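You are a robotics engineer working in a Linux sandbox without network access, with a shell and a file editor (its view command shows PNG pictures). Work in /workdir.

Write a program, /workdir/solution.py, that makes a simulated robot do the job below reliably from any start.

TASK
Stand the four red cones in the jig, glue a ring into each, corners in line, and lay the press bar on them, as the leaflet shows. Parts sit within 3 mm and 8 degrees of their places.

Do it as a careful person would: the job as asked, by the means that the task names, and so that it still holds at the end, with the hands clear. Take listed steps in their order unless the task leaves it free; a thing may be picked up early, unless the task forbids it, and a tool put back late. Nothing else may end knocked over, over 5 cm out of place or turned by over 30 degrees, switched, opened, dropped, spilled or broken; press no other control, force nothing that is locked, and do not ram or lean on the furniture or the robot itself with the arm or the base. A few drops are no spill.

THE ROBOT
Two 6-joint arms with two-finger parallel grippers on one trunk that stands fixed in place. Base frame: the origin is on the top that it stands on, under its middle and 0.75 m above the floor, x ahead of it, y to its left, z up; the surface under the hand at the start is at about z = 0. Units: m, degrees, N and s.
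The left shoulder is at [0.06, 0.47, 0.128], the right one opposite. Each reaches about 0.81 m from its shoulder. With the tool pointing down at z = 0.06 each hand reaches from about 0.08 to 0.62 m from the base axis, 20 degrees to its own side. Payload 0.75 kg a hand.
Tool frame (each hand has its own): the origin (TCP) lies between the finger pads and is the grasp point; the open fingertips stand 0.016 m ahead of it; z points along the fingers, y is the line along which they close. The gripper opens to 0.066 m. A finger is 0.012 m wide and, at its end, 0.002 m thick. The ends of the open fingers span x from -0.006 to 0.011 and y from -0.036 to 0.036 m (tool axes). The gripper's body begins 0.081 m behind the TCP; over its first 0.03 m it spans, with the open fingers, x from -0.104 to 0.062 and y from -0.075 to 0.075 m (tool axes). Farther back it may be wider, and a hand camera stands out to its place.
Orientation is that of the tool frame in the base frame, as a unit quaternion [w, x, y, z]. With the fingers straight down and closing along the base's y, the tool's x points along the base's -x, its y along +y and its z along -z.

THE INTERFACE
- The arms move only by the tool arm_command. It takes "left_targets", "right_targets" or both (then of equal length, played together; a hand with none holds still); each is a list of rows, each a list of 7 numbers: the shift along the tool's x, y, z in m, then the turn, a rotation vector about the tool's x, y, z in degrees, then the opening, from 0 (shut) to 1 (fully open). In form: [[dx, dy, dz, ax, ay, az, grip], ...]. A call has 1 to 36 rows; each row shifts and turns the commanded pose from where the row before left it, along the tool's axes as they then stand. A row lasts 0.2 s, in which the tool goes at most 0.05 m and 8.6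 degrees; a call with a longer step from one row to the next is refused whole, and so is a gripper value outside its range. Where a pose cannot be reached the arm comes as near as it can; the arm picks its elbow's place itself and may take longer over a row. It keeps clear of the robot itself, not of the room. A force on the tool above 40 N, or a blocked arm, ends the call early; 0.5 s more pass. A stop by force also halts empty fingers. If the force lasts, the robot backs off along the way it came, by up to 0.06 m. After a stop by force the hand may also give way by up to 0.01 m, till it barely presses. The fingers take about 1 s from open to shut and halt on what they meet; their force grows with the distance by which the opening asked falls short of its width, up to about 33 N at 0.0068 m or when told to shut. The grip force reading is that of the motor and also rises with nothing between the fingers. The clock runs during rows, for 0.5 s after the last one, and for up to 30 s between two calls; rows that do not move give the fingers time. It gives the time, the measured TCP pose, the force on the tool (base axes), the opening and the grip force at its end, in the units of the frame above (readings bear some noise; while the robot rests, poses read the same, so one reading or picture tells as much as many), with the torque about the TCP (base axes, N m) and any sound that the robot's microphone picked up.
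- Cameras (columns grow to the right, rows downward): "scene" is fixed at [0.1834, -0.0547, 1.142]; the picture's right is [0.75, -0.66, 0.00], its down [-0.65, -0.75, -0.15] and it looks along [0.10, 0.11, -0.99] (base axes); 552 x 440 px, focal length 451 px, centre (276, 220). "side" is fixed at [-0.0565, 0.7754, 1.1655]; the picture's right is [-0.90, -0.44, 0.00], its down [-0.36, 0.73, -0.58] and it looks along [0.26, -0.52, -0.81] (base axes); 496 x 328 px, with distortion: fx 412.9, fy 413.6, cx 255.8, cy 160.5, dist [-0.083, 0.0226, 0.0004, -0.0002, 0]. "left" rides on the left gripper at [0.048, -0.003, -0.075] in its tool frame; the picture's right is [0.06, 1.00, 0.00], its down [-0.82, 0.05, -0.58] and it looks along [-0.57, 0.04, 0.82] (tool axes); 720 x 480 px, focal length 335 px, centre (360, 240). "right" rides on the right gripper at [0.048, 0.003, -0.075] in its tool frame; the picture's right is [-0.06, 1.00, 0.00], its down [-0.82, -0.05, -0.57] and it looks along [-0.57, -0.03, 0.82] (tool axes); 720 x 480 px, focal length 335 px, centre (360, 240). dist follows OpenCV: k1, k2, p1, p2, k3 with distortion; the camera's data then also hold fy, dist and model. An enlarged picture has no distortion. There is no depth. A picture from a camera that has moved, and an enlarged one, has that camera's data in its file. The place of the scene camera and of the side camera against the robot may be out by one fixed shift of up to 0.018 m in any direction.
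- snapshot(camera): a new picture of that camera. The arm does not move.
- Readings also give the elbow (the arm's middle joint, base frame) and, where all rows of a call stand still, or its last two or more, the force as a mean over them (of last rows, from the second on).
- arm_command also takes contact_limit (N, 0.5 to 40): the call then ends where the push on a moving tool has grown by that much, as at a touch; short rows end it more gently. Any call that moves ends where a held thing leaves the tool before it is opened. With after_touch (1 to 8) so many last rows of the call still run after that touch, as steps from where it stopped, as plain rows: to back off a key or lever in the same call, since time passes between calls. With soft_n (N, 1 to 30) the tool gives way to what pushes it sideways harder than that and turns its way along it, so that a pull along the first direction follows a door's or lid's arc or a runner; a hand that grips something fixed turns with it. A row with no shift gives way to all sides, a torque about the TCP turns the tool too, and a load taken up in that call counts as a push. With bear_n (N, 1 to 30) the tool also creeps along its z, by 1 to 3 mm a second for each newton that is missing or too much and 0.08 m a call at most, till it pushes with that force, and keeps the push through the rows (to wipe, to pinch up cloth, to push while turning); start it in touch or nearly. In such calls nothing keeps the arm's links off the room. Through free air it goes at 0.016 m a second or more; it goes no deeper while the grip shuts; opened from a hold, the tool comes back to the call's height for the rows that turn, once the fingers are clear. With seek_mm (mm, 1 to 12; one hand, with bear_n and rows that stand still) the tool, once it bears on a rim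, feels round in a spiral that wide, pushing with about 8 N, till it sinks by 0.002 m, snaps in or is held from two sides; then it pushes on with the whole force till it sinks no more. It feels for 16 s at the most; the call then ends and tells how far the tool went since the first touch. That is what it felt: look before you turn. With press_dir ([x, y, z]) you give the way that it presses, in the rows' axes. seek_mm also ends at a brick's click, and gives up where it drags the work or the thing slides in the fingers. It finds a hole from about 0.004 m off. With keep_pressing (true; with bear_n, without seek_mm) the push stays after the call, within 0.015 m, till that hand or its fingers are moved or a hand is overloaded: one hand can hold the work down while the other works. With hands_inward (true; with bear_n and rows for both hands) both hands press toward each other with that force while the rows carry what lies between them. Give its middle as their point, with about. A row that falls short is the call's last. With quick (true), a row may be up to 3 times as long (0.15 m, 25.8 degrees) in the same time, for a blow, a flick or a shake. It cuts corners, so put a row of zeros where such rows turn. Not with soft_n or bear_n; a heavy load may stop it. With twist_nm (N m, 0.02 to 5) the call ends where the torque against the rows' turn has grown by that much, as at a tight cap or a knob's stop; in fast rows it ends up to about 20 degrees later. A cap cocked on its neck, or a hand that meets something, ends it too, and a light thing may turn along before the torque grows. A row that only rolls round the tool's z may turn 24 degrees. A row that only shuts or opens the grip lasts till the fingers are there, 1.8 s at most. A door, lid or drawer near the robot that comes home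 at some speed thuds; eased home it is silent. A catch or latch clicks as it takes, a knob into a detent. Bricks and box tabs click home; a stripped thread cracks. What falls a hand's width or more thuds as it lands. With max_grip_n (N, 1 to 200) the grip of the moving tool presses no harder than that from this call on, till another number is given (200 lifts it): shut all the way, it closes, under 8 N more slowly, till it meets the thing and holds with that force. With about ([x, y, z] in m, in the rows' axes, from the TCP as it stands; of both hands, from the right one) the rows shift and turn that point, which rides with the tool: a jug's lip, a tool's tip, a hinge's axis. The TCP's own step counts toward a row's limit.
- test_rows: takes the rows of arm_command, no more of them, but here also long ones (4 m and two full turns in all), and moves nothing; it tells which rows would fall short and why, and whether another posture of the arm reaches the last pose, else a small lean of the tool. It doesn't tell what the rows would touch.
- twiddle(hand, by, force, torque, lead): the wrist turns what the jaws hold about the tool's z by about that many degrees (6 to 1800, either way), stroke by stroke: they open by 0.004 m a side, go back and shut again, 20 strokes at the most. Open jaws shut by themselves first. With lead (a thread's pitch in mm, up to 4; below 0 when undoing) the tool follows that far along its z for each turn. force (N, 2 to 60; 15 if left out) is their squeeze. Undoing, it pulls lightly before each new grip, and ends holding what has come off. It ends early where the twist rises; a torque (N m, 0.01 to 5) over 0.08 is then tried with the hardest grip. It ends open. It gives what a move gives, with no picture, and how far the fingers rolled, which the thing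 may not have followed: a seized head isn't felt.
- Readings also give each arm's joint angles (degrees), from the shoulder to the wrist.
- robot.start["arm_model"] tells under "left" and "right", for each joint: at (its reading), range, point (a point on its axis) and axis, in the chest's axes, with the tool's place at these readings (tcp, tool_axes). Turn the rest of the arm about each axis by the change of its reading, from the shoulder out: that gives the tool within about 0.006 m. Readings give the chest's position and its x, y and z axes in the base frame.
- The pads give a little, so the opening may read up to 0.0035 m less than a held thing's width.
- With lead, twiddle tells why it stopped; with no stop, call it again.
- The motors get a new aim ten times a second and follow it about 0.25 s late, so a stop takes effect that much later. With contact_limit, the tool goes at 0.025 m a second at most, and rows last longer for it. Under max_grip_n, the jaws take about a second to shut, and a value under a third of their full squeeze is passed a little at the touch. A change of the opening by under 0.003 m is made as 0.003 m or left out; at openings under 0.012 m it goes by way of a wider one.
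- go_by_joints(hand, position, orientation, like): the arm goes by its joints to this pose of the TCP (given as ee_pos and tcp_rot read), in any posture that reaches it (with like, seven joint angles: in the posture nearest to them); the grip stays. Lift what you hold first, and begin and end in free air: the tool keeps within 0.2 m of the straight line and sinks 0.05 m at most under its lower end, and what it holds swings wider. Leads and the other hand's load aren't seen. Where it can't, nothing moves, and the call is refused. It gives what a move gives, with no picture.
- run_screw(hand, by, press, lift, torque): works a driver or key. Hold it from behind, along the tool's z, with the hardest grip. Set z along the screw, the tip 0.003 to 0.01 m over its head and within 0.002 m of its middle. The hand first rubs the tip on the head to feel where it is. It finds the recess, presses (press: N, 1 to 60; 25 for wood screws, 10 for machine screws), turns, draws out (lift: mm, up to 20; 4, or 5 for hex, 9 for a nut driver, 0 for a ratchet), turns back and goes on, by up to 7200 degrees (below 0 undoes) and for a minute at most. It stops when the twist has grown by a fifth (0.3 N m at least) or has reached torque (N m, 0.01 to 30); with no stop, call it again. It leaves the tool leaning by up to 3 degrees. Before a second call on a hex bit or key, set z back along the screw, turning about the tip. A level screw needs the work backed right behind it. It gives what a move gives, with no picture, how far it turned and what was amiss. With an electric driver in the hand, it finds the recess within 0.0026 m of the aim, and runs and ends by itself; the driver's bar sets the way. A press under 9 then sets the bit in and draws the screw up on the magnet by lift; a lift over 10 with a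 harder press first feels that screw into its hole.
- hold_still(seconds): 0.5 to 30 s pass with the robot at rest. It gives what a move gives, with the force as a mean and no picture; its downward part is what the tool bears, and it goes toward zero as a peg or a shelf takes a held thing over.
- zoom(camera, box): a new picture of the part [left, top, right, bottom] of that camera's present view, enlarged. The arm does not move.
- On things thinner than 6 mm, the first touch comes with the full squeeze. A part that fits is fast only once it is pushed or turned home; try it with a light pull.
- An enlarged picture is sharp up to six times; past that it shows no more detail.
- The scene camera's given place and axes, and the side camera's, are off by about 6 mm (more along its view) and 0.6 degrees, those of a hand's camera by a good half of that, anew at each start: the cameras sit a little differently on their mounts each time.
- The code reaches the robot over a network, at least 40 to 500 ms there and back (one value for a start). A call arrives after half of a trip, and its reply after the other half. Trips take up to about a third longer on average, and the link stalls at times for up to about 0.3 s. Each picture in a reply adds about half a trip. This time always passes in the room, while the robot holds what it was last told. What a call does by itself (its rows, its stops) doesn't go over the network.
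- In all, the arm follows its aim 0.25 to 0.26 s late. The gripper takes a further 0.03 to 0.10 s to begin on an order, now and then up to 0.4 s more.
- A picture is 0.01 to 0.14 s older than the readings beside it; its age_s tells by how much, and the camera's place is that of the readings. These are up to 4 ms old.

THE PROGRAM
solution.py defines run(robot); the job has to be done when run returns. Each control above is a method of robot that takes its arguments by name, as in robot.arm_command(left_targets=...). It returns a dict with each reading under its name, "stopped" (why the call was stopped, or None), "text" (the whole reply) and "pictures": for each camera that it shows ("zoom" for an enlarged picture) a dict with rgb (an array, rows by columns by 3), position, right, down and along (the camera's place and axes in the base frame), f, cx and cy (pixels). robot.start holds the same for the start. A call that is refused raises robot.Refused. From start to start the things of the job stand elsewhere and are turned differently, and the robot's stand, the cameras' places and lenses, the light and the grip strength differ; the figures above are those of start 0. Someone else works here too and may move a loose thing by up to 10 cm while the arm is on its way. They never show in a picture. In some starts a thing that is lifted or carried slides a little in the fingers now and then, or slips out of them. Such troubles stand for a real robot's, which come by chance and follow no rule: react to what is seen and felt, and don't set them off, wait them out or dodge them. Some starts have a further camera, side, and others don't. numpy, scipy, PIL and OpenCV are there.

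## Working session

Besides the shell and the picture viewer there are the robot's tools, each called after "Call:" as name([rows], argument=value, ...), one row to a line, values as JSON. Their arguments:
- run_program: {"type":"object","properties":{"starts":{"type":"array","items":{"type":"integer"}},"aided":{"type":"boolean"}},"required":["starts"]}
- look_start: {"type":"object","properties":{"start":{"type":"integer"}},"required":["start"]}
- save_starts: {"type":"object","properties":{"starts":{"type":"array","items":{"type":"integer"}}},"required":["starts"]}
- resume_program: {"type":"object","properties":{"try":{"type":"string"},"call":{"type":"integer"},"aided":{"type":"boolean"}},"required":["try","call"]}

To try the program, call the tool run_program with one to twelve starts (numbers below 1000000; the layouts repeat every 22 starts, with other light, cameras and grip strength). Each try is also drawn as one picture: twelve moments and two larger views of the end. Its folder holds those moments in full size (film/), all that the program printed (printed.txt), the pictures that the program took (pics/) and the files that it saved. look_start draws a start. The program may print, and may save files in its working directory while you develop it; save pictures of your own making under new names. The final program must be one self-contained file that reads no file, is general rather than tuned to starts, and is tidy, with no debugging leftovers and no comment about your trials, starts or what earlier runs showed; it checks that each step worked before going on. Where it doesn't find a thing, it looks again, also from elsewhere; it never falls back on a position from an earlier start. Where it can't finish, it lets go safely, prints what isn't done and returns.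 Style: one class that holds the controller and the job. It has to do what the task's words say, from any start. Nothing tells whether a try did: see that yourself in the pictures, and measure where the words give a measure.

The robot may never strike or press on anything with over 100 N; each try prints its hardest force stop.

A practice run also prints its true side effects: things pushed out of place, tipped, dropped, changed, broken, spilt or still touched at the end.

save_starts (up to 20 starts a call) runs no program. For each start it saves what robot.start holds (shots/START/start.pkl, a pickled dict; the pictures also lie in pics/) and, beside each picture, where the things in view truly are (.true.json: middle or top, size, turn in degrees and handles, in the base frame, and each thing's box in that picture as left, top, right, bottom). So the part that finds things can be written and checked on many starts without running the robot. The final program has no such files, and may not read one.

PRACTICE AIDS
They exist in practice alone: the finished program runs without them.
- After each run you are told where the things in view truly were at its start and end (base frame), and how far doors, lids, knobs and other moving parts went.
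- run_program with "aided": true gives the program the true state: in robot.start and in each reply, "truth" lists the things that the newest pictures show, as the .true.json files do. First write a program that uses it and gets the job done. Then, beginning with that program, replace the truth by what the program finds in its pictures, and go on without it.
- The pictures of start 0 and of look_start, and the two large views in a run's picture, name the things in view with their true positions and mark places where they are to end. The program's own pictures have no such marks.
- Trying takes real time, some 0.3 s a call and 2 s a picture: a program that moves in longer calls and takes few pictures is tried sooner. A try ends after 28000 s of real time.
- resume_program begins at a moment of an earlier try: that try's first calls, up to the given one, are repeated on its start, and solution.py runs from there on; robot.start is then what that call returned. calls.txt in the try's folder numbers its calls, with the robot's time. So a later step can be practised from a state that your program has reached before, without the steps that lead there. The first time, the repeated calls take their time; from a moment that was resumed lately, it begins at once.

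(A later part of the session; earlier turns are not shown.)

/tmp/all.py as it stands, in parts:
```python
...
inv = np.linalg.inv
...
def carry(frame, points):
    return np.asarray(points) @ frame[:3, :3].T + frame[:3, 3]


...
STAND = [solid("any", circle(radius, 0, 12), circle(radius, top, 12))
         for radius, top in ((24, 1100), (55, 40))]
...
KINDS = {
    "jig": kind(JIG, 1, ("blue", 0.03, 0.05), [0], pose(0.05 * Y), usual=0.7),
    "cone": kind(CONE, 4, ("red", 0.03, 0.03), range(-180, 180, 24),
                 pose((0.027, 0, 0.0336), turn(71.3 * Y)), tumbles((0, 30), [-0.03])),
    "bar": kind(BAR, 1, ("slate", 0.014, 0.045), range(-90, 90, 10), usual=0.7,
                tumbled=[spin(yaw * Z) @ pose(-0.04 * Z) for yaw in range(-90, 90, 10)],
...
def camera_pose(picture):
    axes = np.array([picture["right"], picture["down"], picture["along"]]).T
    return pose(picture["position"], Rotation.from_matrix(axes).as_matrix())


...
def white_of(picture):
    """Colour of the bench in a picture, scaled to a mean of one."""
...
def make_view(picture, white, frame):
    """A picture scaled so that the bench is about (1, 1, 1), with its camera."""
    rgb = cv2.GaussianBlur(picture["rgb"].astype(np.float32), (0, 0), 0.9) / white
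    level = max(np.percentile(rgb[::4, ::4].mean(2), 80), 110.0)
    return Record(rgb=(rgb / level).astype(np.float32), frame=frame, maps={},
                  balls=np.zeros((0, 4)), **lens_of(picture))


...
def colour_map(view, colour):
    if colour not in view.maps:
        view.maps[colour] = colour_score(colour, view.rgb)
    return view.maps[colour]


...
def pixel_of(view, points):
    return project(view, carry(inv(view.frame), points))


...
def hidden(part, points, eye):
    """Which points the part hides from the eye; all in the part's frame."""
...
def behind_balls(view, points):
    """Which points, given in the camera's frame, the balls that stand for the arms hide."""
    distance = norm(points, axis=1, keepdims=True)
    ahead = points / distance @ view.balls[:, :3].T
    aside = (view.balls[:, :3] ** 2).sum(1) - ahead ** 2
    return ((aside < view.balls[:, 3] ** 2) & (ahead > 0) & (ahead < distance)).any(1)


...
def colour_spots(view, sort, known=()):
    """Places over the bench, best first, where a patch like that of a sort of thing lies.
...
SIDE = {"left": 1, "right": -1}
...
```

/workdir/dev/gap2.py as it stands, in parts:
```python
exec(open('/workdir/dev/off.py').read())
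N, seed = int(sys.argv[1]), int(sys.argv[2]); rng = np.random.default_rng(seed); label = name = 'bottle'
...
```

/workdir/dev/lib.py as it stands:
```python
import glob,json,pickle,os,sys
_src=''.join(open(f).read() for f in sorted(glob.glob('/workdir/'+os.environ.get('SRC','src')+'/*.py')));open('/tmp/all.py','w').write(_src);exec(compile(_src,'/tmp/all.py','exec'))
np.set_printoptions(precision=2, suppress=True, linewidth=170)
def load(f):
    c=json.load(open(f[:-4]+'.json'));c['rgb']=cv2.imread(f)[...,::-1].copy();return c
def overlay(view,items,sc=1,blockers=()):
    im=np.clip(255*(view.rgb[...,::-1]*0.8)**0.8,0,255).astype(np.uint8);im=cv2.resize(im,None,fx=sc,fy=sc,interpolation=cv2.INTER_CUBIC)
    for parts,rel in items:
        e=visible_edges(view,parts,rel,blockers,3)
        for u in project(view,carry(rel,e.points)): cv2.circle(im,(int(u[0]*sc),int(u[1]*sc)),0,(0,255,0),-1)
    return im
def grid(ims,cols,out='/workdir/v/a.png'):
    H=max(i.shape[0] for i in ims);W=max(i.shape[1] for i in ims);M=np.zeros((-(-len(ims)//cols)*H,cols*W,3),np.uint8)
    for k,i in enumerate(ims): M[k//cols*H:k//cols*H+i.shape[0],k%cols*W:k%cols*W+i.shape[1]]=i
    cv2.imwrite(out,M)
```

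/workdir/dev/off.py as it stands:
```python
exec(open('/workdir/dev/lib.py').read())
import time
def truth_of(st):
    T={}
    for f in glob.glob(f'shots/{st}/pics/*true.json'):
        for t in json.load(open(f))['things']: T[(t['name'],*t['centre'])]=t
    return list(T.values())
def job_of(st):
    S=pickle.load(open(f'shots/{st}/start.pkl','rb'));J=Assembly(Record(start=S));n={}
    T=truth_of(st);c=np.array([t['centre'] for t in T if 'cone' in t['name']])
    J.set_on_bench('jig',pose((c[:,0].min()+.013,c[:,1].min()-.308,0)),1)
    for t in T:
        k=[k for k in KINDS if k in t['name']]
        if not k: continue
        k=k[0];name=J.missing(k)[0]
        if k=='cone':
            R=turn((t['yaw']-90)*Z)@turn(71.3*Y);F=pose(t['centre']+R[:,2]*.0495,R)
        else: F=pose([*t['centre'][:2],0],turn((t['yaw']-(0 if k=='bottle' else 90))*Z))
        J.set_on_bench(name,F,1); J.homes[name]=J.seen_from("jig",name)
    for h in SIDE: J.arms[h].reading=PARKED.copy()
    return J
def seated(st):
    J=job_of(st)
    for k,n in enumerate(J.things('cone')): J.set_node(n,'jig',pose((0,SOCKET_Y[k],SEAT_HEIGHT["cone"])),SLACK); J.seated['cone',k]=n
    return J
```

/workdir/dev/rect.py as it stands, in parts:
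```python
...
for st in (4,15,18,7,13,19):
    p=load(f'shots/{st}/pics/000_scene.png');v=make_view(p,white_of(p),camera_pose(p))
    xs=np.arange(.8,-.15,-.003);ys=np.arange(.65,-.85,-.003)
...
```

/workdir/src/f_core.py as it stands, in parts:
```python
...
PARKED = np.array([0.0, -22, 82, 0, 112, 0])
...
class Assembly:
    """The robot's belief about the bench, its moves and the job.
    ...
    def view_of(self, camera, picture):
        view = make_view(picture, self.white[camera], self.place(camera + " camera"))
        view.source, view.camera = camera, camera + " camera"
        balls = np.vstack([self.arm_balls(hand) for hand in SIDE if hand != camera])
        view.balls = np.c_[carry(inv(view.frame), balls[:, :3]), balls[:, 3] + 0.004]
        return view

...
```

Call:
run_program(starts=[31,32,33,34,35,36,37,38,39,11,28,30])

```text
start 31: the program ran to its end; ended at 804 s after 408 calls; force stops 0; side effects: none; picture: runs/044_start31/film.png
truly, at the start (base frame, m): red cone middle [0.22, 0.234, 0.018], turned 95.0 degrees; cream ring middle [0.066, -0.149, 0.008], turned -115.0 degrees; red cone middle [0.22, 0.346, 0.018], turned 86.0 degrees; cream ring middle [0.466, -0.49, 0.008], turned 99.0 degrees; red cone middle [0.35, 0.236, 0.018], turned 84.0 degrees; cream ring middle [0.302, -0.534, 0.008], turned 170.0 degrees; red cone middle [0.35, 0.344, 0.018], turned 93.0 degrees; cream ring middle [0.289, -0.391, 0.008], turned -11.0 degrees; press bar middle [0.342, -0.057, 0.024], turned -83.0 degrees; gel glue bottle middle [0.382, -0.362, 0.054], turned -117.0 degrees; brown roof middle [0.273, 0.706, 0.05], turned -60.0 degrees
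truly, at the end (base frame, m): red cone middle [0.233, 0.07, 0.067], turned 90.0 degrees; cream ring middle [0.232, -0.229, 0.111], turned -150.0 degrees; red cone middle [0.233, -0.13, 0.067], turned -30.0 degrees; cream ring middle [0.233, 0.07, 0.109], turned 90.0 degrees; red cone middle [0.233, -0.03, 0.067], turned -30.0 degrees; cream ring middle [0.233, -0.03, 0.109], turned -150.0 degrees; red cone middle [0.233, -0.23, 0.067], turned 30.0 degrees; cream ring middle [0.233, -0.13, 0.109], turned -30.0 degrees; press bar middle [0.233, -0.079, 0.142], turned -90.0 degrees; gel glue bottle middle [0.394, -0.36, 0.054], turned -116.0 degrees; brown roof middle [0.273, 0.706, 0.05], turned -60.0 degrees
Trouble: the ring 2 slipped out of the fingers

start 32: the program ran to its end; ended at 556 s after 350 calls; force stops 0; side effects: none; picture: runs/044_start32/film.png
truly, at the start (base frame, m): red cone middle [0.27, 0.284, 0.018], turned 95.0 degrees; cream ring middle [0.171, -0.193, 0.008], turned 38.0 degrees; red cone middle [0.27, 0.396, 0.018], turned 86.0 degrees; cream ring middle [0.167, -0.361, 0.008], turned 169.0 degrees; red cone middle [0.4, 0.286, 0.018], turned 84.0 degrees; cream ring middle [0.265, -0.348, 0.008], turned 116.0 degrees; red cone middle [0.4, 0.394, 0.018], turned 93.0 degrees; cream ring middle [0.2, -0.513, 0.008], turned -111.0 degrees; press bar middle [0.385, -0.014, 0.024], turned -91.0 degrees; gel glue bottle middle [0.404, -0.346, 0.054], turned -104.0 degrees
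truly, at the end (base frame, m): red cone middle [0.283, 0.12, 0.067], turned 90.0 degrees; cream ring middle [0.283, 0.02, 0.109], turned 30.0 degrees; red cone middle [0.283, -0.08, 0.067], turned -30.0 degrees; cream ring middle [0.283, -0.08, 0.109], turned -150.0 degrees; red cone middle [0.283, 0.02, 0.067], turned -30.0 degrees; cream ring middle [0.283, 0.12, 0.109], turned 90.0 degrees; red cone middle [0.283, -0.18, 0.067], turned 30.0 degrees; cream ring middle [0.283, -0.18, 0.109], turned -30.0 degrees; press bar middle [0.283, -0.031, 0.141], turned -90.0 degrees; gel glue bottle middle [0.418, -0.338, 0.054], turned -105.0 degrees

start 33: the program ran to its end; ended at 640 s after 379 calls; force stops 0; side effects: none; picture: runs/044_start33/film.png
truly, at the start (base frame, m): red cone middle [0.27, 0.284, 0.018], turned 95.0 degrees; cream ring middle [0.175, 0.004, 0.008], turned -75.0 degrees; red cone middle [0.27, 0.396, 0.018], turned 86.0 degrees; cream ring middle [0.283, -0.444, 0.008], turned 128.0 degrees; red cone middle [0.4, 0.286, 0.018], turned 84.0 degrees; cream ring middle [0.434, -0.365, 0.008], turned 8.0 degrees; red cone middle [0.4, 0.394, 0.018], turned 93.0 degrees; cream ring middle [0.228, -0.336, 0.008], turned 105.0 degrees; press bar middle [0.398, -0.008, 0.024], turned -96.0 degrees; gel glue bottle middle [0.356, -0.274, 0.054], turned -108.0 degrees
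truly, at the end (base frame, m): red cone middle [0.283, 0.12, 0.067], turned 90.0 degrees; cream ring middle [0.283, -0.179, 0.109], turned 150.0 degrees; red cone middle [0.283, 0.02, 0.067], turned -30.0 degrees; cream ring middle [0.283, -0.08, 0.109], turned -151.0 degrees; red cone middle [0.283, -0.08, 0.067], turned -30.0 degrees; cream ring middle [0.283, 0.121, 0.109], turned -30.0 degrees; red cone middle [0.283, -0.18, 0.067], turned 30.0 degrees; cream ring middle [0.283, 0.02, 0.109], turned 90.0 degrees; press bar middle [0.283, -0.029, 0.142], turned -90.0 degrees; gel glue bottle middle [0.374, -0.256, 0.054], turned -100.0 degrees
Trouble: the ring 1 slipped out of the fingers

start 34: the program ran to its end; ended at 497 s after 326 calls; force stops 0; side effects: none; picture: runs/044_start34/film.png
truly, at the start (base frame, m): red cone middle [0.22, 0.234, 0.018], turned 95.0 degrees; cream ring middle [0.082, -0.233, 0.008], turned -175.0 degrees; red cone middle [0.22, 0.346, 0.018], turned 86.0 degrees; cream ring middle [0.213, -0.491, 0.008], turned 170.0 degrees; red cone middle [0.35, 0.236, 0.018], turned 84.0 degrees; cream ring middle [0.322, -0.376, 0.008], turned 120.0 degrees; red cone middle [0.35, 0.344, 0.018], turned 93.0 degrees; cream ring middle [0.433, -0.465, 0.008], turned 38.0 degrees; press bar middle [0.348, -0.058, 0.024], turned -91.0 degrees; gel glue bottle middle [0.476, -0.293, 0.054], turned -106.0 degrees; brown roof middle [0.273, 0.706, 0.05], turned -60.0 degrees
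truly, at the end (base frame, m): red cone middle [0.233, 0.07, 0.067], turned 90.0 degrees; cream ring middle [0.233, -0.128, 0.109], turned 149.0 degrees; red cone middle [0.233, -0.03, 0.067], turned -30.0 degrees; cream ring middle [0.233, -0.23, 0.109], turned -90.0 degrees; red cone middle [0.233, -0.13, 0.067], turned -30.0 degrees; cream ring middle [0.233, -0.03, 0.109], turned 150.0 degrees; red cone middle [0.233, -0.23, 0.067], turned 30.0 degrees; cream ring middle [0.233, 0.069, 0.109], turned 89.0 degrees; press bar middle [0.234, -0.08, 0.141], turned -90.0 degrees; gel glue bottle middle [0.487, -0.296, 0.054], turned -130.0 degrees

start 35: the program ran to its end; ended at 789 s after 423 calls; force stops 0; side effects: none; picture: runs/044_start35/film.png
truly, at the start (base frame, m): red cone middle [0.27, 0.234, 0.018], turned 95.0 degrees; cream ring middle [0.182, -0.126, 0.008], turned -28.0 degrees; red cone middle [0.27, 0.346, 0.018], turned 86.0 degrees; cream ring middle [0.244, -0.487, 0.008], turned 3.0 degrees; red cone middle [0.4, 0.236, 0.018], turned 84.0 degrees; cream ring middle [0.161, -0.285, 0.008], turned 155.0 degrees; red cone middle [0.4, 0.344, 0.018], turned 93.0 degrees; cream ring middle [0.314, -0.377, 0.008], turned -70.0 degrees; press bar middle [0.437, -0.079, 0.024], turned -88.0 degrees; gel glue bottle middle [0.409, -0.396, 0.054], turned -80.0 degrees
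truly, at the end (base frame, m): red cone middle [0.283, 0.07, 0.067], turned 90.0 degrees; cream ring middle [0.283, -0.13, 0.109], turned -90.0 degrees; red cone middle [0.283, -0.03, 0.067], turned -30.0 degrees; cream ring middle [0.283, -0.23, 0.109], turned 88.0 degrees; red cone middle [0.283, -0.13, 0.067], turned -30.0 degrees; cream ring middle [0.283, -0.028, 0.109], turned 90.0 degrees; red cone middle [0.283, -0.23, 0.067], turned 30.0 degrees; cream ring middle [0.283, 0.07, 0.109], turned -30.0 degrees; press bar middle [0.283, -0.081, 0.142], turned -90.0 degrees; gel glue bottle middle [0.41, -0.367, 0.054], turned -80.0 degrees; brown roof middle [0.323, 0.706, 0.05], turned -60.0 degrees; grey battlement middle [0.228, 0.725, 0.029], turned -90.0 degrees

start 36: the program ran to its end; ended at 589 s after 358 calls; force stops 0; side effects: none; picture: runs/044_start36/film.png
truly, at the start (base frame, m): red cone middle [0.22, 0.234, 0.018], turned 95.0 degrees; cream ring middle [0.134, -0.154, 0.008], turned 19.0 degrees; red cone middle [0.22, 0.346, 0.018], turned 86.0 degrees; cream ring middle [0.298, -0.474, 0.008], turned -156.0 degrees; red cone middle [0.35, 0.236, 0.018], turned 84.0 degrees; cream ring middle [0.4, -0.43, 0.008], turned 87.0 degrees; red cone middle [0.35, 0.344, 0.018], turned 93.0 degrees; cream ring middle [0.296, -0.349, 0.008], turned 35.0 degrees; press bar middle [0.333, -0.058, 0.024], turned -89.0 degrees; gel glue bottle middle [0.405, -0.304, 0.054], turned -96.0 degrees
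truly, at the end (base frame, m): red cone middle [0.233, -0.13, 0.067], turned -30.0 degrees; cream ring middle [0.233, -0.23, 0.109], turned -90.0 degrees; red cone middle [0.233, -0.03, 0.067], turned -30.0 degrees; cream ring middle [0.233, -0.03, 0.109], turned -150.0 degrees; red cone middle [0.233, 0.07, 0.067], turned 89.0 degrees; cream ring middle [0.234, 0.07, 0.109], turned -90.0 degrees; red cone middle [0.233, -0.23, 0.067], turned 30.0 degrees; cream ring middle [0.233, -0.13, 0.109], turned 30.0 degrees; press bar middle [0.234, -0.08, 0.141], turned -90.0 degrees; gel glue bottle middle [0.412, -0.312, 0.054], turned -108.0 degrees; brown roof middle [0.273, 0.706, 0.05], turned -60.0 degrees

start 37: the program ran to its end; ended at 1088 s after 510 calls; force stops 10, the hardest at 64 N; side effects: jig cone is still touched; picture: runs/044_start37/film.png
truly, at the start (base frame, m): red cone middle [0.22, 0.334, 0.018], turned 95.0 degrees; cream ring middle [0.216, -0.335, 0.008], turned -80.0 degrees; red cone middle [0.22, 0.446, 0.018], turned 86.0 degrees; cream ring middle [0.02, -0.318, 0.008], turned -59.0 degrees; red cone middle [0.35, 0.336, 0.018], turned 84.0 degrees; cream ring middle [0.125, -0.12, 0.008], turned -112.0 degrees; red cone middle [0.35, 0.444, 0.018], turned 93.0 degrees; cream ring middle [0.41, -0.443, 0.008], turned -89.0 degrees; press bar middle [0.359, 0.036, 0.024], turned -91.0 degrees; gel glue bottle middle [0.372, -0.248, 0.054], turned -70.0 degrees; brown roof middle [0.273, 0.806, 0.05], turned -60.0 degrees
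truly, at the end (base frame, m): red cone middle [0.138, 0.33, 0.02], turned 172.0 degrees; cream ring middle [0.216, -0.335, 0.008], turned -80.0 degrees; red cone middle [0.049, -0.255, 0.018], turned 55.0 degrees; cream ring middle [0.021, -0.321, 0.008], turned -54.0 degrees; red cone middle [0.35, 0.336, 0.018], turned 84.0 degrees; cream ring middle [0.125, -0.119, 0.008], turned -115.0 degrees; red cone middle [0.35, 0.444, 0.018], turned 93.0 degrees; cream ring middle [0.41, -0.443, 0.008], turned -89.0 degrees; press bar middle [0.359, 0.036, 0.024], turned -91.0 degrees; gel glue bottle middle [0.372, -0.248, 0.054], turned -70.0 degrees
 one
Trouble: the left arm was stopped: stopped in row 36 (left hand): the force on the tool passed its limit at 47 N (the readings are from after the stop); the commanded pose is now the measured one
Trouble: the left arm was stopped: stopped in row 3 (left hand): the force on the tool passed its limit at 43 N (the readings are from after the stop); the commanded pose is now the measured one
Trouble: the cone 1 slipped out of the fingers
Trouble: the left arm was stopped: stopped in row 14 (left hand): the force on the tool passed its limit at 50 N (the readings are from after the stop); the commanded pose is now the measured one
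Trouble: the left arm was stopped: stopped in row 16 (left hand): the arm was blocked (hand on something outside); the commanded pose is now the measured one
Trouble: the cone 1 slipped out of the fingers
Trouble: neither hand has a way to take the cone 1
Trouble: neither hand has a way to take the cone 1
Trouble: neither hand has a way to take the cone 1
Trouble: neither hand has a way to take the cone 1
Trouble: neither hand has a way to take the cone 1
Trouble: neither hand has a way to take the cone 1
Trouble: neither hand has a way to take the cone 1
Trouble: neither hand has a way to take the cone 1
Trouble: neither hand has a way to take the cone 1
Trouble: neither hand has a way to take the cone 1
Trouble: neither hand has a way to take the cone 1
Trouble: neither hand has a way to take the cone 1
Trouble: the cone 4 slipped out of the fingers
Trouble: the right arm was stopped: stopped in row 13 (right hand): the arm was blocked (upper arm on something outside); the commanded pose is now the measured one
Trouble: the cone 4 slipped out of the fingers
Trouble: neither hand has a way to take the cone 1
Trouble: neither hand has a way to take the cone 1
Trouble: neither hand has a way to take the cone 1
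Trouble: neither hand has a way to take the cone 1
Trouble: neither hand has a way to take the cone 1
Trouble: neither hand has a way to take the cone 1
Trouble: neither hand has a way to take the cone 1
Trouble: neither hand has a way to take the cone 1
Not done: stand a cone in socket 1
Not done: stand a cone in socket 2
Not done: stand a cone in socket 3
Not done: stand a cone in socket 4
Not done: glue a ring into cone 4
Not done: glue a ring into cone 3
Not done: glue a ring into cone 2
Not done: glue a ring into cone 1
Not done: lay the press bar on the rings
Not done: put the cone 1 back
Not done: put the cone 4 back

start 38: the program ran to its end; ended at 650 s after 339 calls; force stops 0; side effects: none; picture: runs/044_start38/film.png
truly, at the start (base frame, m): red cone middle [0.27, 0.284, 0.018], turned 95.0 degrees; cream ring middle [0.27, -0.391, 0.008], turned -177.0 degrees; red cone middle [0.27, 0.396, 0.018], turned 86.0 degrees; cream ring middle [0.076, -0.324, 0.008], turned -23.0 degrees; red cone middle [0.4, 0.286, 0.018], turned 84.0 degrees; cream ring middle [0.426, -0.339, 0.008], turned -100.0 degrees; red cone middle [0.4, 0.394, 0.018], turned 93.0 degrees; cream ring middle [0.373, -0.535, 0.008], turned -29.0 degrees; press bar middle [0.403, -0.01, 0.024], turned 99.0 degrees; gel glue bottle middle [0.347, -0.366, 0.054], turned -127.0 degrees; brown roof middle [0.323, 0.756, 0.05], turned -60.0 degrees; grey battlement middle [0.228, 0.775, 0.029], turned -90.0 degrees
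truly, at the end (base frame, m): red cone middle [0.283, 0.12, 0.067], turned 90.0 degrees; cream ring middle [0.284, 0.019, 0.109], turned -149.0 degrees; red cone middle [0.283, 0.02, 0.067], turned -30.0 degrees; cream ring middle [0.283, -0.18, 0.109], turned -31.0 degrees; red cone middle [0.283, -0.08, 0.067], turned -30.0 degrees; cream ring middle [0.283, 0.12, 0.109], turned -150.0 degrees; red cone middle [0.283, -0.18, 0.067], turned 30.0 degrees; cream ring middle [0.282, -0.08, 0.109], turned 29.0 degrees; press bar middle [0.283, -0.031, 0.141], turned 90.0 degrees; gel glue bottle middle [0.353, -0.365, 0.054], turned -114.0 degrees

start 39: the program ran to its end; ended at 511 s after 337 calls; force stops 0; side effects: none; picture: runs/044_start39/film.png
truly, at the start (base frame, m): red cone middle [0.27, 0.284, 0.018], turned 95.0 degrees; cream ring middle [0.321, -0.366, 0.008], turned -118.0 degrees; red cone middle [0.27, 0.396, 0.018], turned 86.0 degrees; cream ring middle [0.332, -0.507, 0.008], turned 37.0 degrees; red cone middle [0.4, 0.286, 0.018], turned 84.0 degrees; cream ring middle [0.532, -0.336, 0.008], turned -104.0 degrees; red cone middle [0.4, 0.394, 0.018], turned 93.0 degrees; cream ring middle [0.165, -0.218, 0.008], turned -7.0 degrees; press bar middle [0.4, -0.009, 0.024], turned -91.0 degrees; gel glue bottle middle [0.44, -0.28, 0.054], turned -89.0 degrees; brown roof middle [0.323, 0.756, 0.05], turned -60.0 degrees
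truly, at the end (base frame, m): red cone middle [0.283, 0.12, 0.067], turned 90.0 degrees; cream ring middle [0.283, 0.12, 0.109], turned -90.0 degrees; red cone middle [0.283, -0.08, 0.067], turned -30.0 degrees; cream ring middle [0.283, 0.02, 0.109], turned 89.0 degrees; red cone middle [0.283, 0.02, 0.067], turned -30.0 degrees; cream ring middle [0.284, -0.082, 0.11], turned -88.0 degrees; red cone middle [0.283, -0.18, 0.067], turned -30.0 degrees; cream ring middle [0.283, -0.18, 0.109], turned -90.0 degrees; press bar middle [0.284, -0.031, 0.143], turned -90.0 degrees; gel glue bottle middle [0.445, -0.269, 0.054], turned -89.0 degrees

start 11: the program ran to its end; ended at 602 s after 370 calls; force stops 1, the hardest at 40 N; side effects: none; picture: runs/044_start11/film.png
truly, at the start (base frame, m): red cone middle [0.27, 0.284, 0.018], turned 95.0 degrees; cream ring middle [0.175, 0.004, 0.008], turned -75.0 degrees; red cone middle [0.27, 0.396, 0.018], turned 86.0 degrees; cream ring middle [0.283, -0.444, 0.008], turned 128.0 degrees; red cone middle [0.4, 0.286, 0.018], turned 84.0 degrees; cream ring middle [0.434, -0.365, 0.008], turned 8.0 degrees; red cone middle [0.4, 0.394, 0.018], turned 93.0 degrees; cream ring middle [0.228, -0.336, 0.008], turned 105.0 degrees; press bar middle [0.398, -0.008, 0.024], turned -96.0 degrees; gel glue bottle middle [0.356, -0.274, 0.054], turned -108.0 degrees
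truly, at the end (base frame, m): red cone middle [0.283, 0.12, 0.067], turned 90.0 degrees; cream ring middle [0.283, -0.18, 0.109], turned 149.0 degrees; red cone middle [0.283, -0.08, 0.067], turned -30.0 degrees; cream ring middle [0.283, 0.02, 0.109], turned 150.0 degrees; red cone middle [0.283, 0.02, 0.067], turned -30.0 degrees; cream ring middle [0.283, 0.12, 0.109], turned 30.0 degrees; red cone middle [0.283, -0.18, 0.067], turned 30.0 degrees; cream ring middle [0.281, -0.08, 0.111], turned 91.0 degrees; press bar middle [0.284, -0.031, 0.143], turned -90.0 degrees; gel glue bottle middle [0.358, -0.254, 0.054], turned -91.0 degrees
Trouble: the right arm was stopped: stopped in row 3 (right hand): the force on the tool passed its limit at 40 N (the readings are from after the stop); the commanded pose is now the measured one

start 28: the program ran to its end; ended at 640 s after 378 calls; force stops 0; side effects: none; picture: runs/044_start28/film.png
truly, at the start (base frame, m): red cone middle [0.27, 0.234, 0.018], turned 95.0 degrees; cream ring middle [0.082, -0.274, 0.008], turned -137.0 degrees; red cone middle [0.27, 0.346, 0.018], turned 86.0 degrees; cream ring middle [0.525, -0.454, 0.008], turned 98.0 degrees; red cone middle [0.4, 0.236, 0.018], turned 84.0 degrees; cream ring middle [0.346, -0.396, 0.008], turned 36.0 degrees; red cone middle [0.4, 0.344, 0.018], turned 93.0 degrees; cream ring middle [0.182, -0.186, 0.008], turned -79.0 degrees; press bar middle [0.428, -0.056, 0.024], turned -94.0 degrees; gel glue bottle middle [0.538, -0.293, 0.054], turned -105.0 degrees
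truly, at the end (base frame, m): red cone middle [0.283, -0.03, 0.067], turned -30.0 degrees; cream ring middle [0.282, -0.13, 0.109], turned -150.0 degrees; red cone middle [0.283, -0.13, 0.067], turned -30.0 degrees; cream ring middle [0.283, 0.07, 0.109], turned 150.0 degrees; red cone middle [0.283, 0.07, 0.067], turned 90.0 degrees; cream ring middle [0.282, -0.03, 0.109], turned 90.0 degrees; red cone middle [0.283, -0.23, 0.067], turned 30.0 degrees; cream ring middle [0.282, -0.23, 0.109], turned -150.0 degrees; press bar middle [0.283, -0.08, 0.141], turned -90.0 degrees; brown roof middle [0.323, 0.706, 0.05], turned -60.0 degrees; grey battlement middle [0.228, 0.725, 0.029], turned -90.0 degrees
Trouble: the bar slipped out of the fingers

start 30: the program ran to its end; ended at 523 s after 330 calls; force stops 0; side effects: none; picture: runs/044_start30/film.png
truly, at the start (base frame, m): red cone middle [0.27, 0.284, 0.018], turned 95.0 degrees; cream ring middle [0.05, -0.282, 0.008], turned 156.0 degrees; red cone middle [0.27, 0.396, 0.018], turned 86.0 degrees; cream ring middle [0.186, -0.378, 0.008], turned 74.0 degrees; red cone middle [0.4, 0.286, 0.018], turned 84.0 degrees; cream ring middle [0.083, -0.131, 0.008], turned 151.0 degrees; red cone middle [0.4, 0.394, 0.018], turned 93.0 degrees; cream ring middle [0.522, -0.343, 0.008], turned 0.0 degrees; press bar middle [0.409, -0.02, 0.024], turned -99.0 degrees; gel glue bottle middle [0.364, -0.342, 0.054], turned -78.0 degrees
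truly, at the end (base frame, m): red cone middle [0.283, 0.12, 0.067], turned 90.0 degrees; cream ring middle [0.283, -0.08, 0.109], turned 30.0 degrees; red cone middle [0.283, -0.08, 0.067], turned -30.0 degrees; cream ring middle [0.284, -0.18, 0.109], turned 150.0 degrees; red cone middle [0.283, 0.02, 0.067], turned -30.0 degrees; cream ring middle [0.283, 0.02, 0.11], turned 90.0 degrees; red cone middle [0.283, -0.18, 0.067], turned 30.0 degrees; cream ring middle [0.283, 0.12, 0.109], turned 29.0 degrees; press bar middle [0.283, -0.031, 0.143], turned -90.0 degrees; gel glue bottle middle [0.367, -0.336, 0.054], turned -79.0 degrees
```

```bash
cd /workdir; ./lg 044_start37 200 | grep -v -e " fit " -e " route" | head -90
```

```text
[1 1s] == prepare []
[4 5s] l q [-0. -22. 82. -0. 112. 0.] dq [5.2 0.8 -20.4 -0. 10.7 5.2] e [-0.07 0.28 0.31 -0.13 -0.05 0.1] flip [0 0 0 0 0 0] mm [1.1 -0.7 -2.7] w 66.0
[5 6s] r q [0. -22. 82. -0. 112. -0.] dq [0. -2.8 -9.2 -0. 3. -0.2] e [0.16 -0.3 0.23 -0.14 0.04 -0.01] flip [0 0 0 0 0 0] mm [-1.7 0.2 0.] w 66.0
[7 6s] spot scene jig [238. -136.] 0.60 184 m 0.24
[8 6s] spot scene bar [482. -124.] 0.19 44 m 0.04
[9 6s] spot scene bar [622. -48.] 0.23 54 m 0.05
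[10 6s] spot scene bar [586. -124.] 0.27 62 m 0.05
[11 6s] spot scene bar [398. -440.] 0.14 31 m 0.04
[12 6s] spot scene bar [250. -204.] 0.30 68 m 0.09
[13 6s] spot scene bar [94. -376.] 0.11 24 m 0.04
[14 6s] spot scene ring [418. -452.] 1.00 72 m 0.45
[15 6s] spot scene ring [222. -344.] 1.00 78 m 0.47
[16 6s] spot scene ring [22. -324.] 1.00 80 m 0.49
[17 6s] spot scene ring [130. -124.] 1.00 80 m 0.49
[18 6s] spot scene bottle [382. -256.] 0.73 51 m 0.22
[19 6s] MISS scene camera jig
[19 6s] MISS scene camera ring 1
[21 6s] spot scene bar [398. -436.] 0.16 36 m 0.04
[22 6s] spot scene bar [582. -124.] 0.27 62 m 0.05
[23 6s] spot scene bar [250. -204.] 0.31 70 m 0.10
[24 6s] spot scene bar [90. -372.] 0.10 22 m 0.03
[25 6s] spot scene bar [30. 364.] 0.15 33 m 0.03
[26 6s] spot scene bar [98. 364.] 0.12 28 m 0.04
[26 6s] == search ['cone']
[28 6s] LOOK [374. 324. 30.]
[29 46s] l q [-15. -13. 111. -7. 75. 46.] dq [-15.6 7.9 29.6 -7.1 -37.1 45.7] e [0.44 0.35 -0.66 0.21 0.45 -0.09] flip [-1 0 1 0 -1 0] mm [2.5 2.4 1.5] w 66.0
[31 46s] spot left cone [366. 344.] 0.77 109 m 0.46
[32 46s] spot left cone [258. 320.] 1.00 21 m 0.68
[32 46s] TUMBLE cone [350. 364.] ['0.90/148/0.53/t70', '0.89/147/0.53/t70', '0.90/148/0.53/t70', '0.89/147/0.53/t70'] cpu 10.6
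[32 46s] FOUND cone 3 [350.27 339.06 17.72] on jig [118.4 416.12 17.65] tilt 71 head -6 rest True
[33 63s] l q [-1. -23. 83. -0. 111. -0.] dq [14.9 -8.1 -28.9 7.8 36.7 -43.2] e [-0.53 -0.87 0.9 -0.28 -0.61 -0.05] flip [1 -1 -1 1 1 -1] mm [-2.5 -3. -0.7] w 66.0
[34 63s] LOOK [374. 436. 30.]
[35 68s] l q [21. -3. 105. -23. 88. -66.] dq [21.3 19.5 22.5 -23.1 -23.8 -66.1] e [0.1 0.53 -0.53 -0.13 0.35 0.39] flip [0 1 1 -1 -1 0] mm [1.6 0.7 -0.] w 66.0
[37 68s] spot left cone [242. 440.] 0.94 151 m 0.65
[37 68s] CHECKPOINT 037_search call 37
 offsets {'left': array([0.35, -0.48, -0.3 , -0.93, -0.05, -2.36]), 'right': array([-0., 0., 0., -0., 0., 0.])}
[37 68s] == search ['bar']
[39 68s] LOOK [358. 52. 45.]
[40 75s] l q [-59. 17. 75. 6. 80. -30.] dq [-79.9 19. -29.6 28.6 -8.1 36.2] e [-0.16 0.7 -0.11 1.11 0.32 -0.71] flip [-1 0 -1 1 0 1] mm [2.2 1.2 -4.9] w 66.0
[42 75s] spot left bar [362. 24.] 0.72 159 m 0.31
[42 75s] CHECKPOINT 042_search call 42
 offsets {'left': array([0.2 , -0.46, -0.29, -1.13, -0.2 , -2.68]), 'right': array([-0., 0., 0., -0., 0., 0.])}
[43 80s] l q [-67. 3. 84. 0. 97. 3.] dq [-7.4 -13.6 8.6 -5.5 17.8 33.9] e [0. -0.2 0.45 -0.27 -0.78 -0.25] flip [0 -1 1 -1 1 0] mm [-0.5 -1.1 -1.2] w 66.0
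[45 87s] l q [-42. -1. 100. -19. 97. -51.] dq [24.1 -4.4 16.1 -19.5 -0.1 -55.2] e [0.17 -0.3 -0.49 0.22 0.22 0.88] flip [1 0 0 0 -1 -1] mm [1.8 0.5 3.6] w 66.0
[47 93s] l q [-0. -23. 83. -1. 112. -0.] dq [42.2 -21. -17.4 19.5 15.3 51.] e [-0.02 -0.74 0.9 -1.05 -0.23 -0.44] flip [0 0 -1 1 1 1] mm [-3.2 -3.5 -1.4] w 66.0
[48 96s] r q [51. -23. 111. -2. 97. -19.] dq [50.3 -0.5 29.3 -1.7 -15.4 -19.7] e [0.18 0.46 0.36 -0.67 0.13 0.38] flip [0 0 1 0 -1 0] mm [0.8 -1.6 -3.4] w 66.0
[49 96s] MISS right camera jig
[50 104s] r q [16. -16. 117. 11. 102. 26.] dq [-35. 6.4 5.4 14.9 5.5 49.6] e [0.08 0.67 0.13 0.52 -0.63 -0.08] flip [-1 1 0 1 1 1] mm [1.7 2.6 -3.2] w 66.0
[51 104s] MISS right camera jig
[52 110s] r q [-1. -23. 82. 0. 113. -0.] dq [-15.7 -6.3 -34.6 -11.3 10.3 -26.] e [-0.52 -0.69 -0.2 0.47 0.58 -0.34] flip [0 -1 -1 -1 0 -1] mm [-4.9 -0.5 3.5] w 66.0
[52 110s] CHECKPOINT 052_prepare call 52
 offsets {'left': array([0.27, -0.02, -0.65, -1.41, -0.46, -2.51]), 'right': array([0. , -0.2 , -0.13, -1.72, -0.23, -4.14])}
[53 110s] MISS scene camera jig
[53 110s] MISS scene camera ring 1
[54 110s] MISS scene camera ring 3
[56 110s] == stand_cone [0]
[56 110s] == pick ['cone']
[56 110s] grasp left cone 4 [270.01 442.81 33.65] head 175 slant 13 on thing 58 at -34 tips 12 cpu 0.7
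[57 118s] l q [-7. -15. 133. -0. 76. -2.] dq [-7.3 6.7 50.9 0.4 -35.9 -2.2] e [0.28 0.93 -0.27 0.31 -0.26 0.12] flip [-1 1 1 0 -1 -1] mm [2.2 1.7 -2.4] w 66.0
[59 120s] l q [-9. -13. 139. -1. 67. -4.] dq [-1. 2.7 6.1 -0.5 -8.8 -1.2] e [-0.81 0.03 -0.52 0.02 0.65 -0.59] flip [0 0 0 -1 0 0] mm [0.7 -2.7 2.2] w 66.0
[61 123s] l q [-8. -9. 144. -1. 59. -3.] dq [0.7 3.6 4.7 -0. -8.4 0.5] e [0.1 -0.42 0.14 -0.29 0.33 0.06] flip [1 0 0 0 0 1] mm [-1.4 -0.4 1.2] w 66.0
[62 124s] l q [-8. -9. 144. -1. 59. -3.] dq [-0. 0.4 -0.1 0.3 -0.4 -0.] e [0.06 -0.16 0.12 -0.1 -0.1 0.02] flip [0 0 -1 1 0 0] mm [-0.2 -0.1 0.1] w 66.0
[64 127s] grip left 0 {'max_grip_n': 15} 0.055 12.9
[65 129s] l q [-8. -14. 141. -0. 66. -4.] dq [0. -4.9 -2.7 0. 7.6 -0.1] e [0.14 -0.42 0.66 0.17 -0.44 -0.14] flip [0 -1 0 0 1 -1] mm [-2.1 1.3 -1.3] w 55.0
[65 129s] AT cone 4 [32.17 376. -54.52] rot [2.53 71.07 -3.2] miss 2.9 F [0.7, 1.1, -3.7]
[66 129s] CHECKPOINT 066_pick call 66
 offsets {'left': array([0.3 , -0.07, -0.53, -1.42, -0.64, -2.45]), 'right': array([-0.04, -0.24, -0.1 , -1.76, -0.19, -4.17])}
 STOP stopped in row 8 (left hand): the force on the tool passed its limit at 40 N (the readings are from after the stop); the commanded pose is now the measured one | time_s: 141.6 / left_ee_pos: [0.
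[68 142s] !! TROUBLE the left arm was stopped: stopped in row 8 (left hand): the force on the tool passed its limit at 40 N (the readings are from after the stop); the commanded pose is now the measur
[68 142s] == recover []
[70 146s] l q [-84. 43. 47. 25. 46. -30.] dq [0. -1.1 -7.5 -4.6 7.6 6.1] e [-0. 0.24 -0.03 -0.64 0.23 1.17] flip [0 0 0 0 0 0] mm [-1.3 0.2 -3.8] w 54.8
[70 146s] AT cone 4 [-35.98 16.86 90.5] rot [7.4 5.63 -62.62] miss 4.7 F [-0.9, 0.8, -4.1]
[70 146s] rest left cone 4 c20 [-0. -0. -0. 1. 0. 0.] cpu 0.0
[72 155s] l q [-6. -13. 140. -2. 66. -1.] dq [76.2 -56.5 93.5 -25.7 20.8 26.5] e [1.48 0.63 -0.69 -1.33 0.05 1.58] flip [0 1 0 0 0 0] mm [3.8 -0. 0.4] w 54.5
[73 155s] rest left cone 4 c19 [-0. -0. -0. 1. 0. 1.] cpu 0.0
[73 155s] == set_down ['left']
[74 158s] l q [-8. -8. 142. -1. 60. -3.] dq [-1.3 5.8 2.3 1.2 -6.4 -1.2] e [-0.83 -0.56 -0.15 -0.21 0.09 -0.28] flip [-1 0 1 1 -1 -1] mm [1.3 -3.5 2.3] w 54.5
[74 158s] AT cone 4 [36.97 371.42 -81.85] rot [2.46 70.65 -3.79] miss 4.9 F [-2.9, 1.9, 12.3]
[75 159s] l q [-8. -7. 142. -1. 60. -3.] dq [0.8 0.6 0.2 0.2 -0.1 0.3] e [-0.85 -0.44 -0.22 -0.22 0.17 -0.29] flip [1 0 0 0 0 1] mm [1.3 -3.6 2.2] w 54.5
[75 159s] AT cone 4 [36.99 371.31 -82.04] rot [2.47 70.78 -3.8] miss 4.8 F [-1.6, -3.0, 20.8]
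[76 160s] grip left 0.066 {} 0.066 0.2
[77 164s] l q [4. -21. 83. -1. 112. 1.] dq [7.9 -15.6 -60.6 0.6 52.5 3.] e [3.69 0.6 0.66 -0.65 -0.4 0.58] flip [0 -1 -1 0 1 0] mm [3.1 13. -5.6] w 66.0
[77 164s] CHECKPOINT 077_recover call 77
 offsets {'left': array([0.3 , -0.07, -0.54, -1.42, -0.64, -2.45]), 'right': array([-0.04, -0.24, -0.1 , -1.76, -0.19, -4.17])}
[78 164s] MISS scene camera jig
[79 164s] == stand_cone [0]
[79 164s] == pick ['cone']
[79 164s] grasp left cone 4 [276.27 439.29 33.6] head -5 slant 0 on thing 71 at -35 tips 11 cpu 0.5
[80 170s] l q [-11. -29. 142. 0. 67. -4.] dq [-12.4 -7.3 59.1 0.6 -44.5 -4.8] e [-2.46 -0.76 -0.29 0.43 -0.18 0.1] flip [-1 0 1 0 -1 -1] mm [1.4 -6.9 3.8] w 66.0
[82 173s] l q [-10. -23. 148. 0. 56. -5.] dq [1.7 6. 6. -0.2 -10.4 -1.2] e [-0.25 0.45 -0.01 -0.11 -0.09 -0.09] flip [1 1 0 -1 0 0] mm [-0.4 -1.1 -1.4] w 66.0
```

View /workdir/runs/044_start37/film.png

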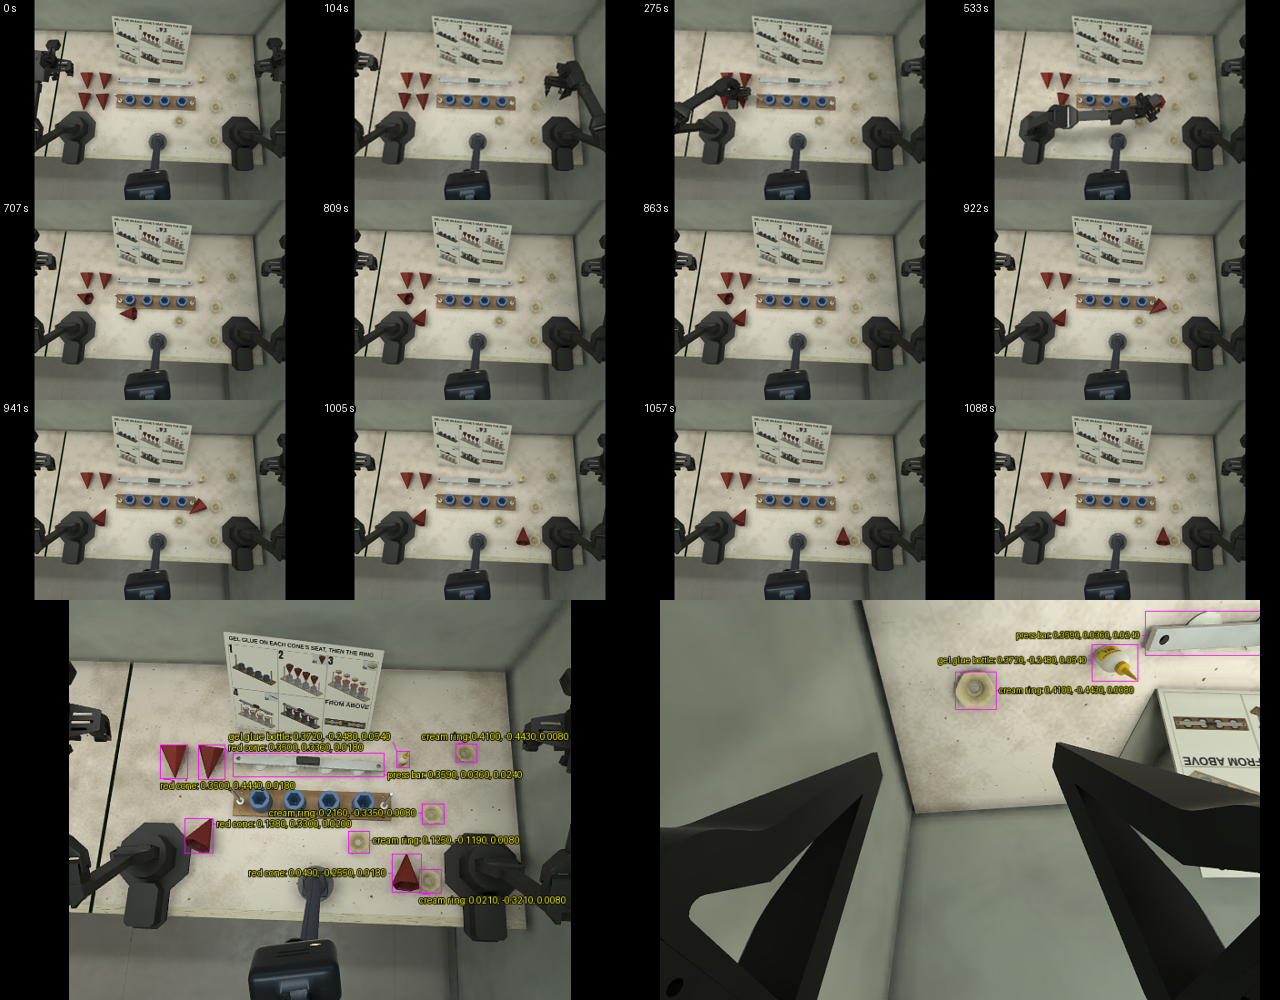

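```bash
cd /workdir; ls runs/044_start37/pics | head -12; cat > /tmp/a.py <<'EOF'
exec(open('/workdir/dev/off.py').read())
d='runs/044_start37/pics/'
p0=load(d+'000_scene.png'); w=white_of(p0); print(w)
f=sorted(glob.glob(d+'00[1-9]_scene.png'))[0]; print(f)
p=load(f); v=make_view(p,w,camera_pose(p))
ims=[p['rgb'][...,::-1]]+[np.repeat((colour_map(v,c)*255).astype(np.uint8)[...,None],3,2) for c in ('red','blue','slate')]
grid(ims,2)
for n,pt in (('cone',(.35,.34,.04)),('cone',(.22,.446,.04)),('socket',(.233,.07,.0645)),('socket',(.233+.025,.07,.0645)),('bench',(.1,.1,0))):
    u=pixel_of(v,np.array(pt)).astype(int); c=v.rgb[u[1],u[0]]; l=np.log(c+.027); print(n,p['rgb'][u[1],u[0]],c,l[0]-l[1],l[2]-l[1])
for k in KINDS: print(k, (colour_spots(v,KINDS[k])[:8,:2]*1e3).round().tolist())
EOF
python3 /tmp/a.py
```

```text
000_left.json
000_left.png
000_right.json
000_right.png
000_scene.json
000_scene.png
000_side.json
000_side.png
002_left.json
002_left.png
003_right.json
003_right.png
[1.07 1.02 0.91]
runs/044_start37/pics/007_scene.png
cone [119  57  50] [0.54 0.27 0.26] 0.64332765 -0.048165083
cone [116  46  38] [0.56 0.24 0.22] 0.80415756 -0.040978312
socket [26 38 58] [0.14 0.21 0.35] -0.38272893 0.45511067
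socket [ 64  85 114] [0.34 0.47 0.69] -0.2946155 0.36574253
bench [225 217 194] [1.1  1.11 1.12] -0.005788684 0.008796647
jig [[238.0, 168.0], [238.0, -136.0], [238.0, 64.0], [238.0, -32.0], [-18.0, 0.0], [658.0, 200.0]]
cone [[378.0, 440.0], [374.0, 328.0], [246.0, 440.0], [242.0, 328.0]]
bar [[362.0, 16.0], [362.0, 44.0], [438.0, 616.0], [482.0, -124.0], [490.0, 28.0], [490.0, -52.0], [522.0, 100.0], [358.0, 292.0]]
ring [[418.0, -452.0], [222.0, -344.0], [22.0, -324.0], [130.0, -124.0], [382.0, -260.0], [502.0, -80.0]]
bottle [[382.0, -256.0]]
```

View /workdir/v/a.png

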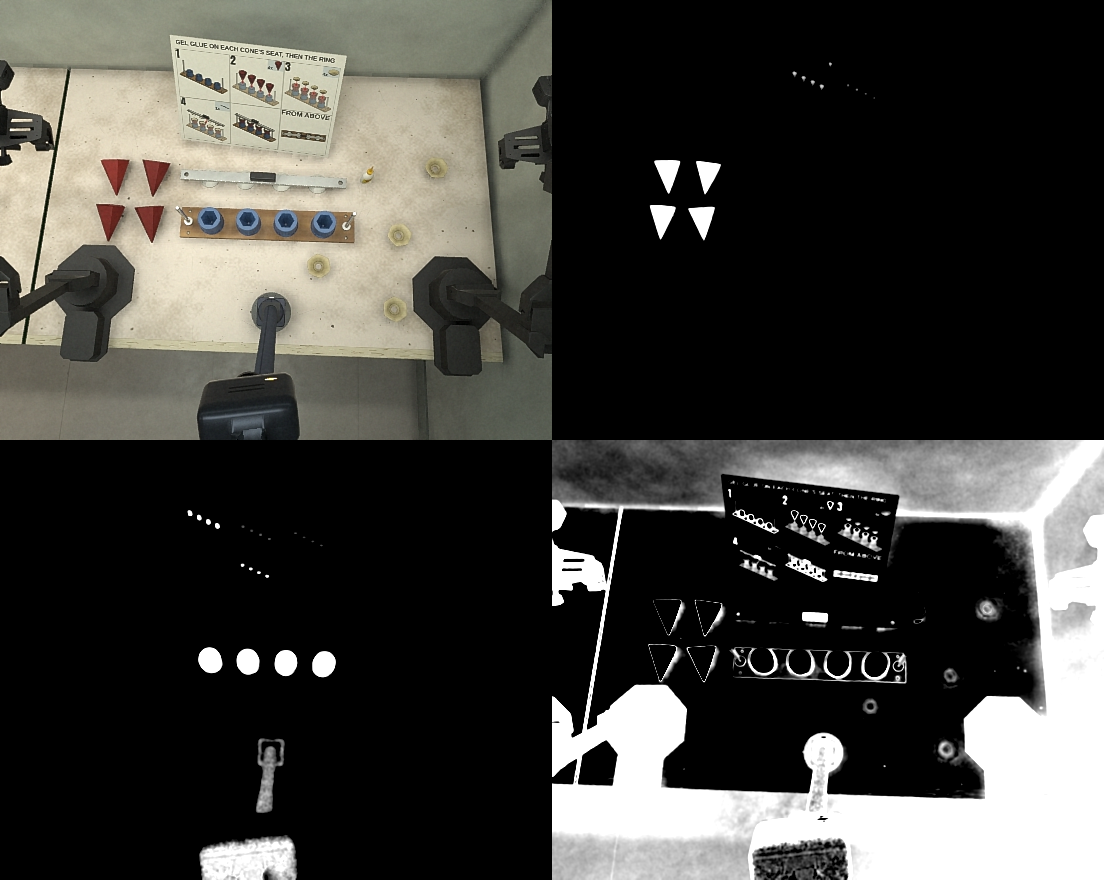

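```bash
cd /workdir; cat > /tmp/a.py <<'EOF'
exec(open('/workdir/dev/off.py').read())
for st in range(40):
    S=pickle.load(open(f'shots/{st}/start.pkl','rb'));J=Assembly(Record(start=S))
    for h in SIDE: J.arms[h].reading=PARKED.copy()
    v=J.view_of('scene',S['pictures']['scene'])
    g=np.array([[x,y,.03] for x in np.arange(.05,.56,.025) for y in np.arange(-.55,.5,.025)])
    a=behind_balls(v,carry(inv(v.frame),g)); b=np.any([hidden(p,g,v.frame[:3,3]) for p in STAND],axis=0)
    print(st,v.frame[:3,3].round(3),f'arms {a.mean():.2f} stand {b.mean():.2f}')
EOF
python3 /tmp/a.py | paste - -
```

```text
0 [ 0.18 -0.06  1.14] arms 0.00 stand 0.00	1 [-0.1  -0.27  1.41] arms 0.06 stand 0.07
2 [ 0.03 -0.11  1.14] arms 0.00 stand 0.00	3 [-0.   -0.04  1.16] arms 0.00 stand 0.14
4 [ 0.04 -0.01  1.15] arms 0.00 stand 0.00	5 [-0.01 -0.1   1.17] arms 0.00 stand 0.06
6 [ 0.02 -0.1   1.16] arms 0.00 stand 0.01	7 [-0.05 -0.08  1.09] arms 0.00 stand 0.19
8 [0.12 0.07 1.12] arms 0.00 stand 0.00	9 [-0.04 -0.15  1.15] arms 0.01 stand 0.08
10 [-0.02 -0.23  1.12] arms 0.02 stand 0.03	11 [0.46 0.05 1.13] arms 0.00 stand 0.00
12 [-0.05 -0.29  1.14] arms 0.05 stand 0.05	13 [-0.1  -0.17  1.44] arms 0.03 stand 0.11
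14 [-0.06  0.05  1.15] arms 0.00 stand 0.33	15 [ 0.23 -0.09  1.21] arms 0.00 stand 0.00
16 [0.03 0.06 1.17] arms 0.00 stand 0.00	17 [-0.09 -0.01  1.12] arms 0.00 stand 0.20
18 [-0.15  0.07  1.13] arms 0.00 stand 0.15	19 [ 0.24 -0.17  1.18] arms 0.00 stand 0.00
20 [ 0.39 -0.14  1.16] arms 0.00 stand 0.00	21 [-0.01 -0.12  1.05] arms 0.00 stand 0.05
22 [-0.05 -0.    1.08] arms 0.00 stand 0.36	23 [-0.03 -0.11  1.09] arms 0.00 stand 0.09
24 [ 0.01 -0.05  1.15] arms 0.00 stand 0.03	25 [-0.06 -0.24  1.13] arms 0.02 stand 0.07
26 [ 0.22 -0.14  1.17] arms 0.00 stand 0.00	27 [ 0.14 -0.03  1.2 ] arms 0.00 stand 0.00
28 [-0.03 -0.26  1.12] arms 0.03 stand 0.03	29 [0.01 0.07 1.1 ] arms 0.00 stand 0.05
30 [0.23 0.04 1.14] arms 0.00 stand 0.00	31 [-0.13 -0.21  1.11] arms 0.02 stand 0.10
32 [ 0.02 -0.08  1.15] arms 0.00 stand 0.01	33 [ 0.2  -0.04  1.15] arms 0.00 stand 0.00
34 [ 0.01 -0.08  1.16] arms 0.00 stand 0.03	35 [ 0.04 -0.14  1.11] arms 0.00 stand 0.00
36 [-0.09 -0.18  1.09] arms 0.01 stand 0.10	37 [-0.03 -0.02  1.18] arms 0.00 stand 0.50
38 [-0.2   0.21  1.45] arms 0.01 stand 0.15	39 [0.4  0.01 1.18] arms 0.00 stand 0.00
```

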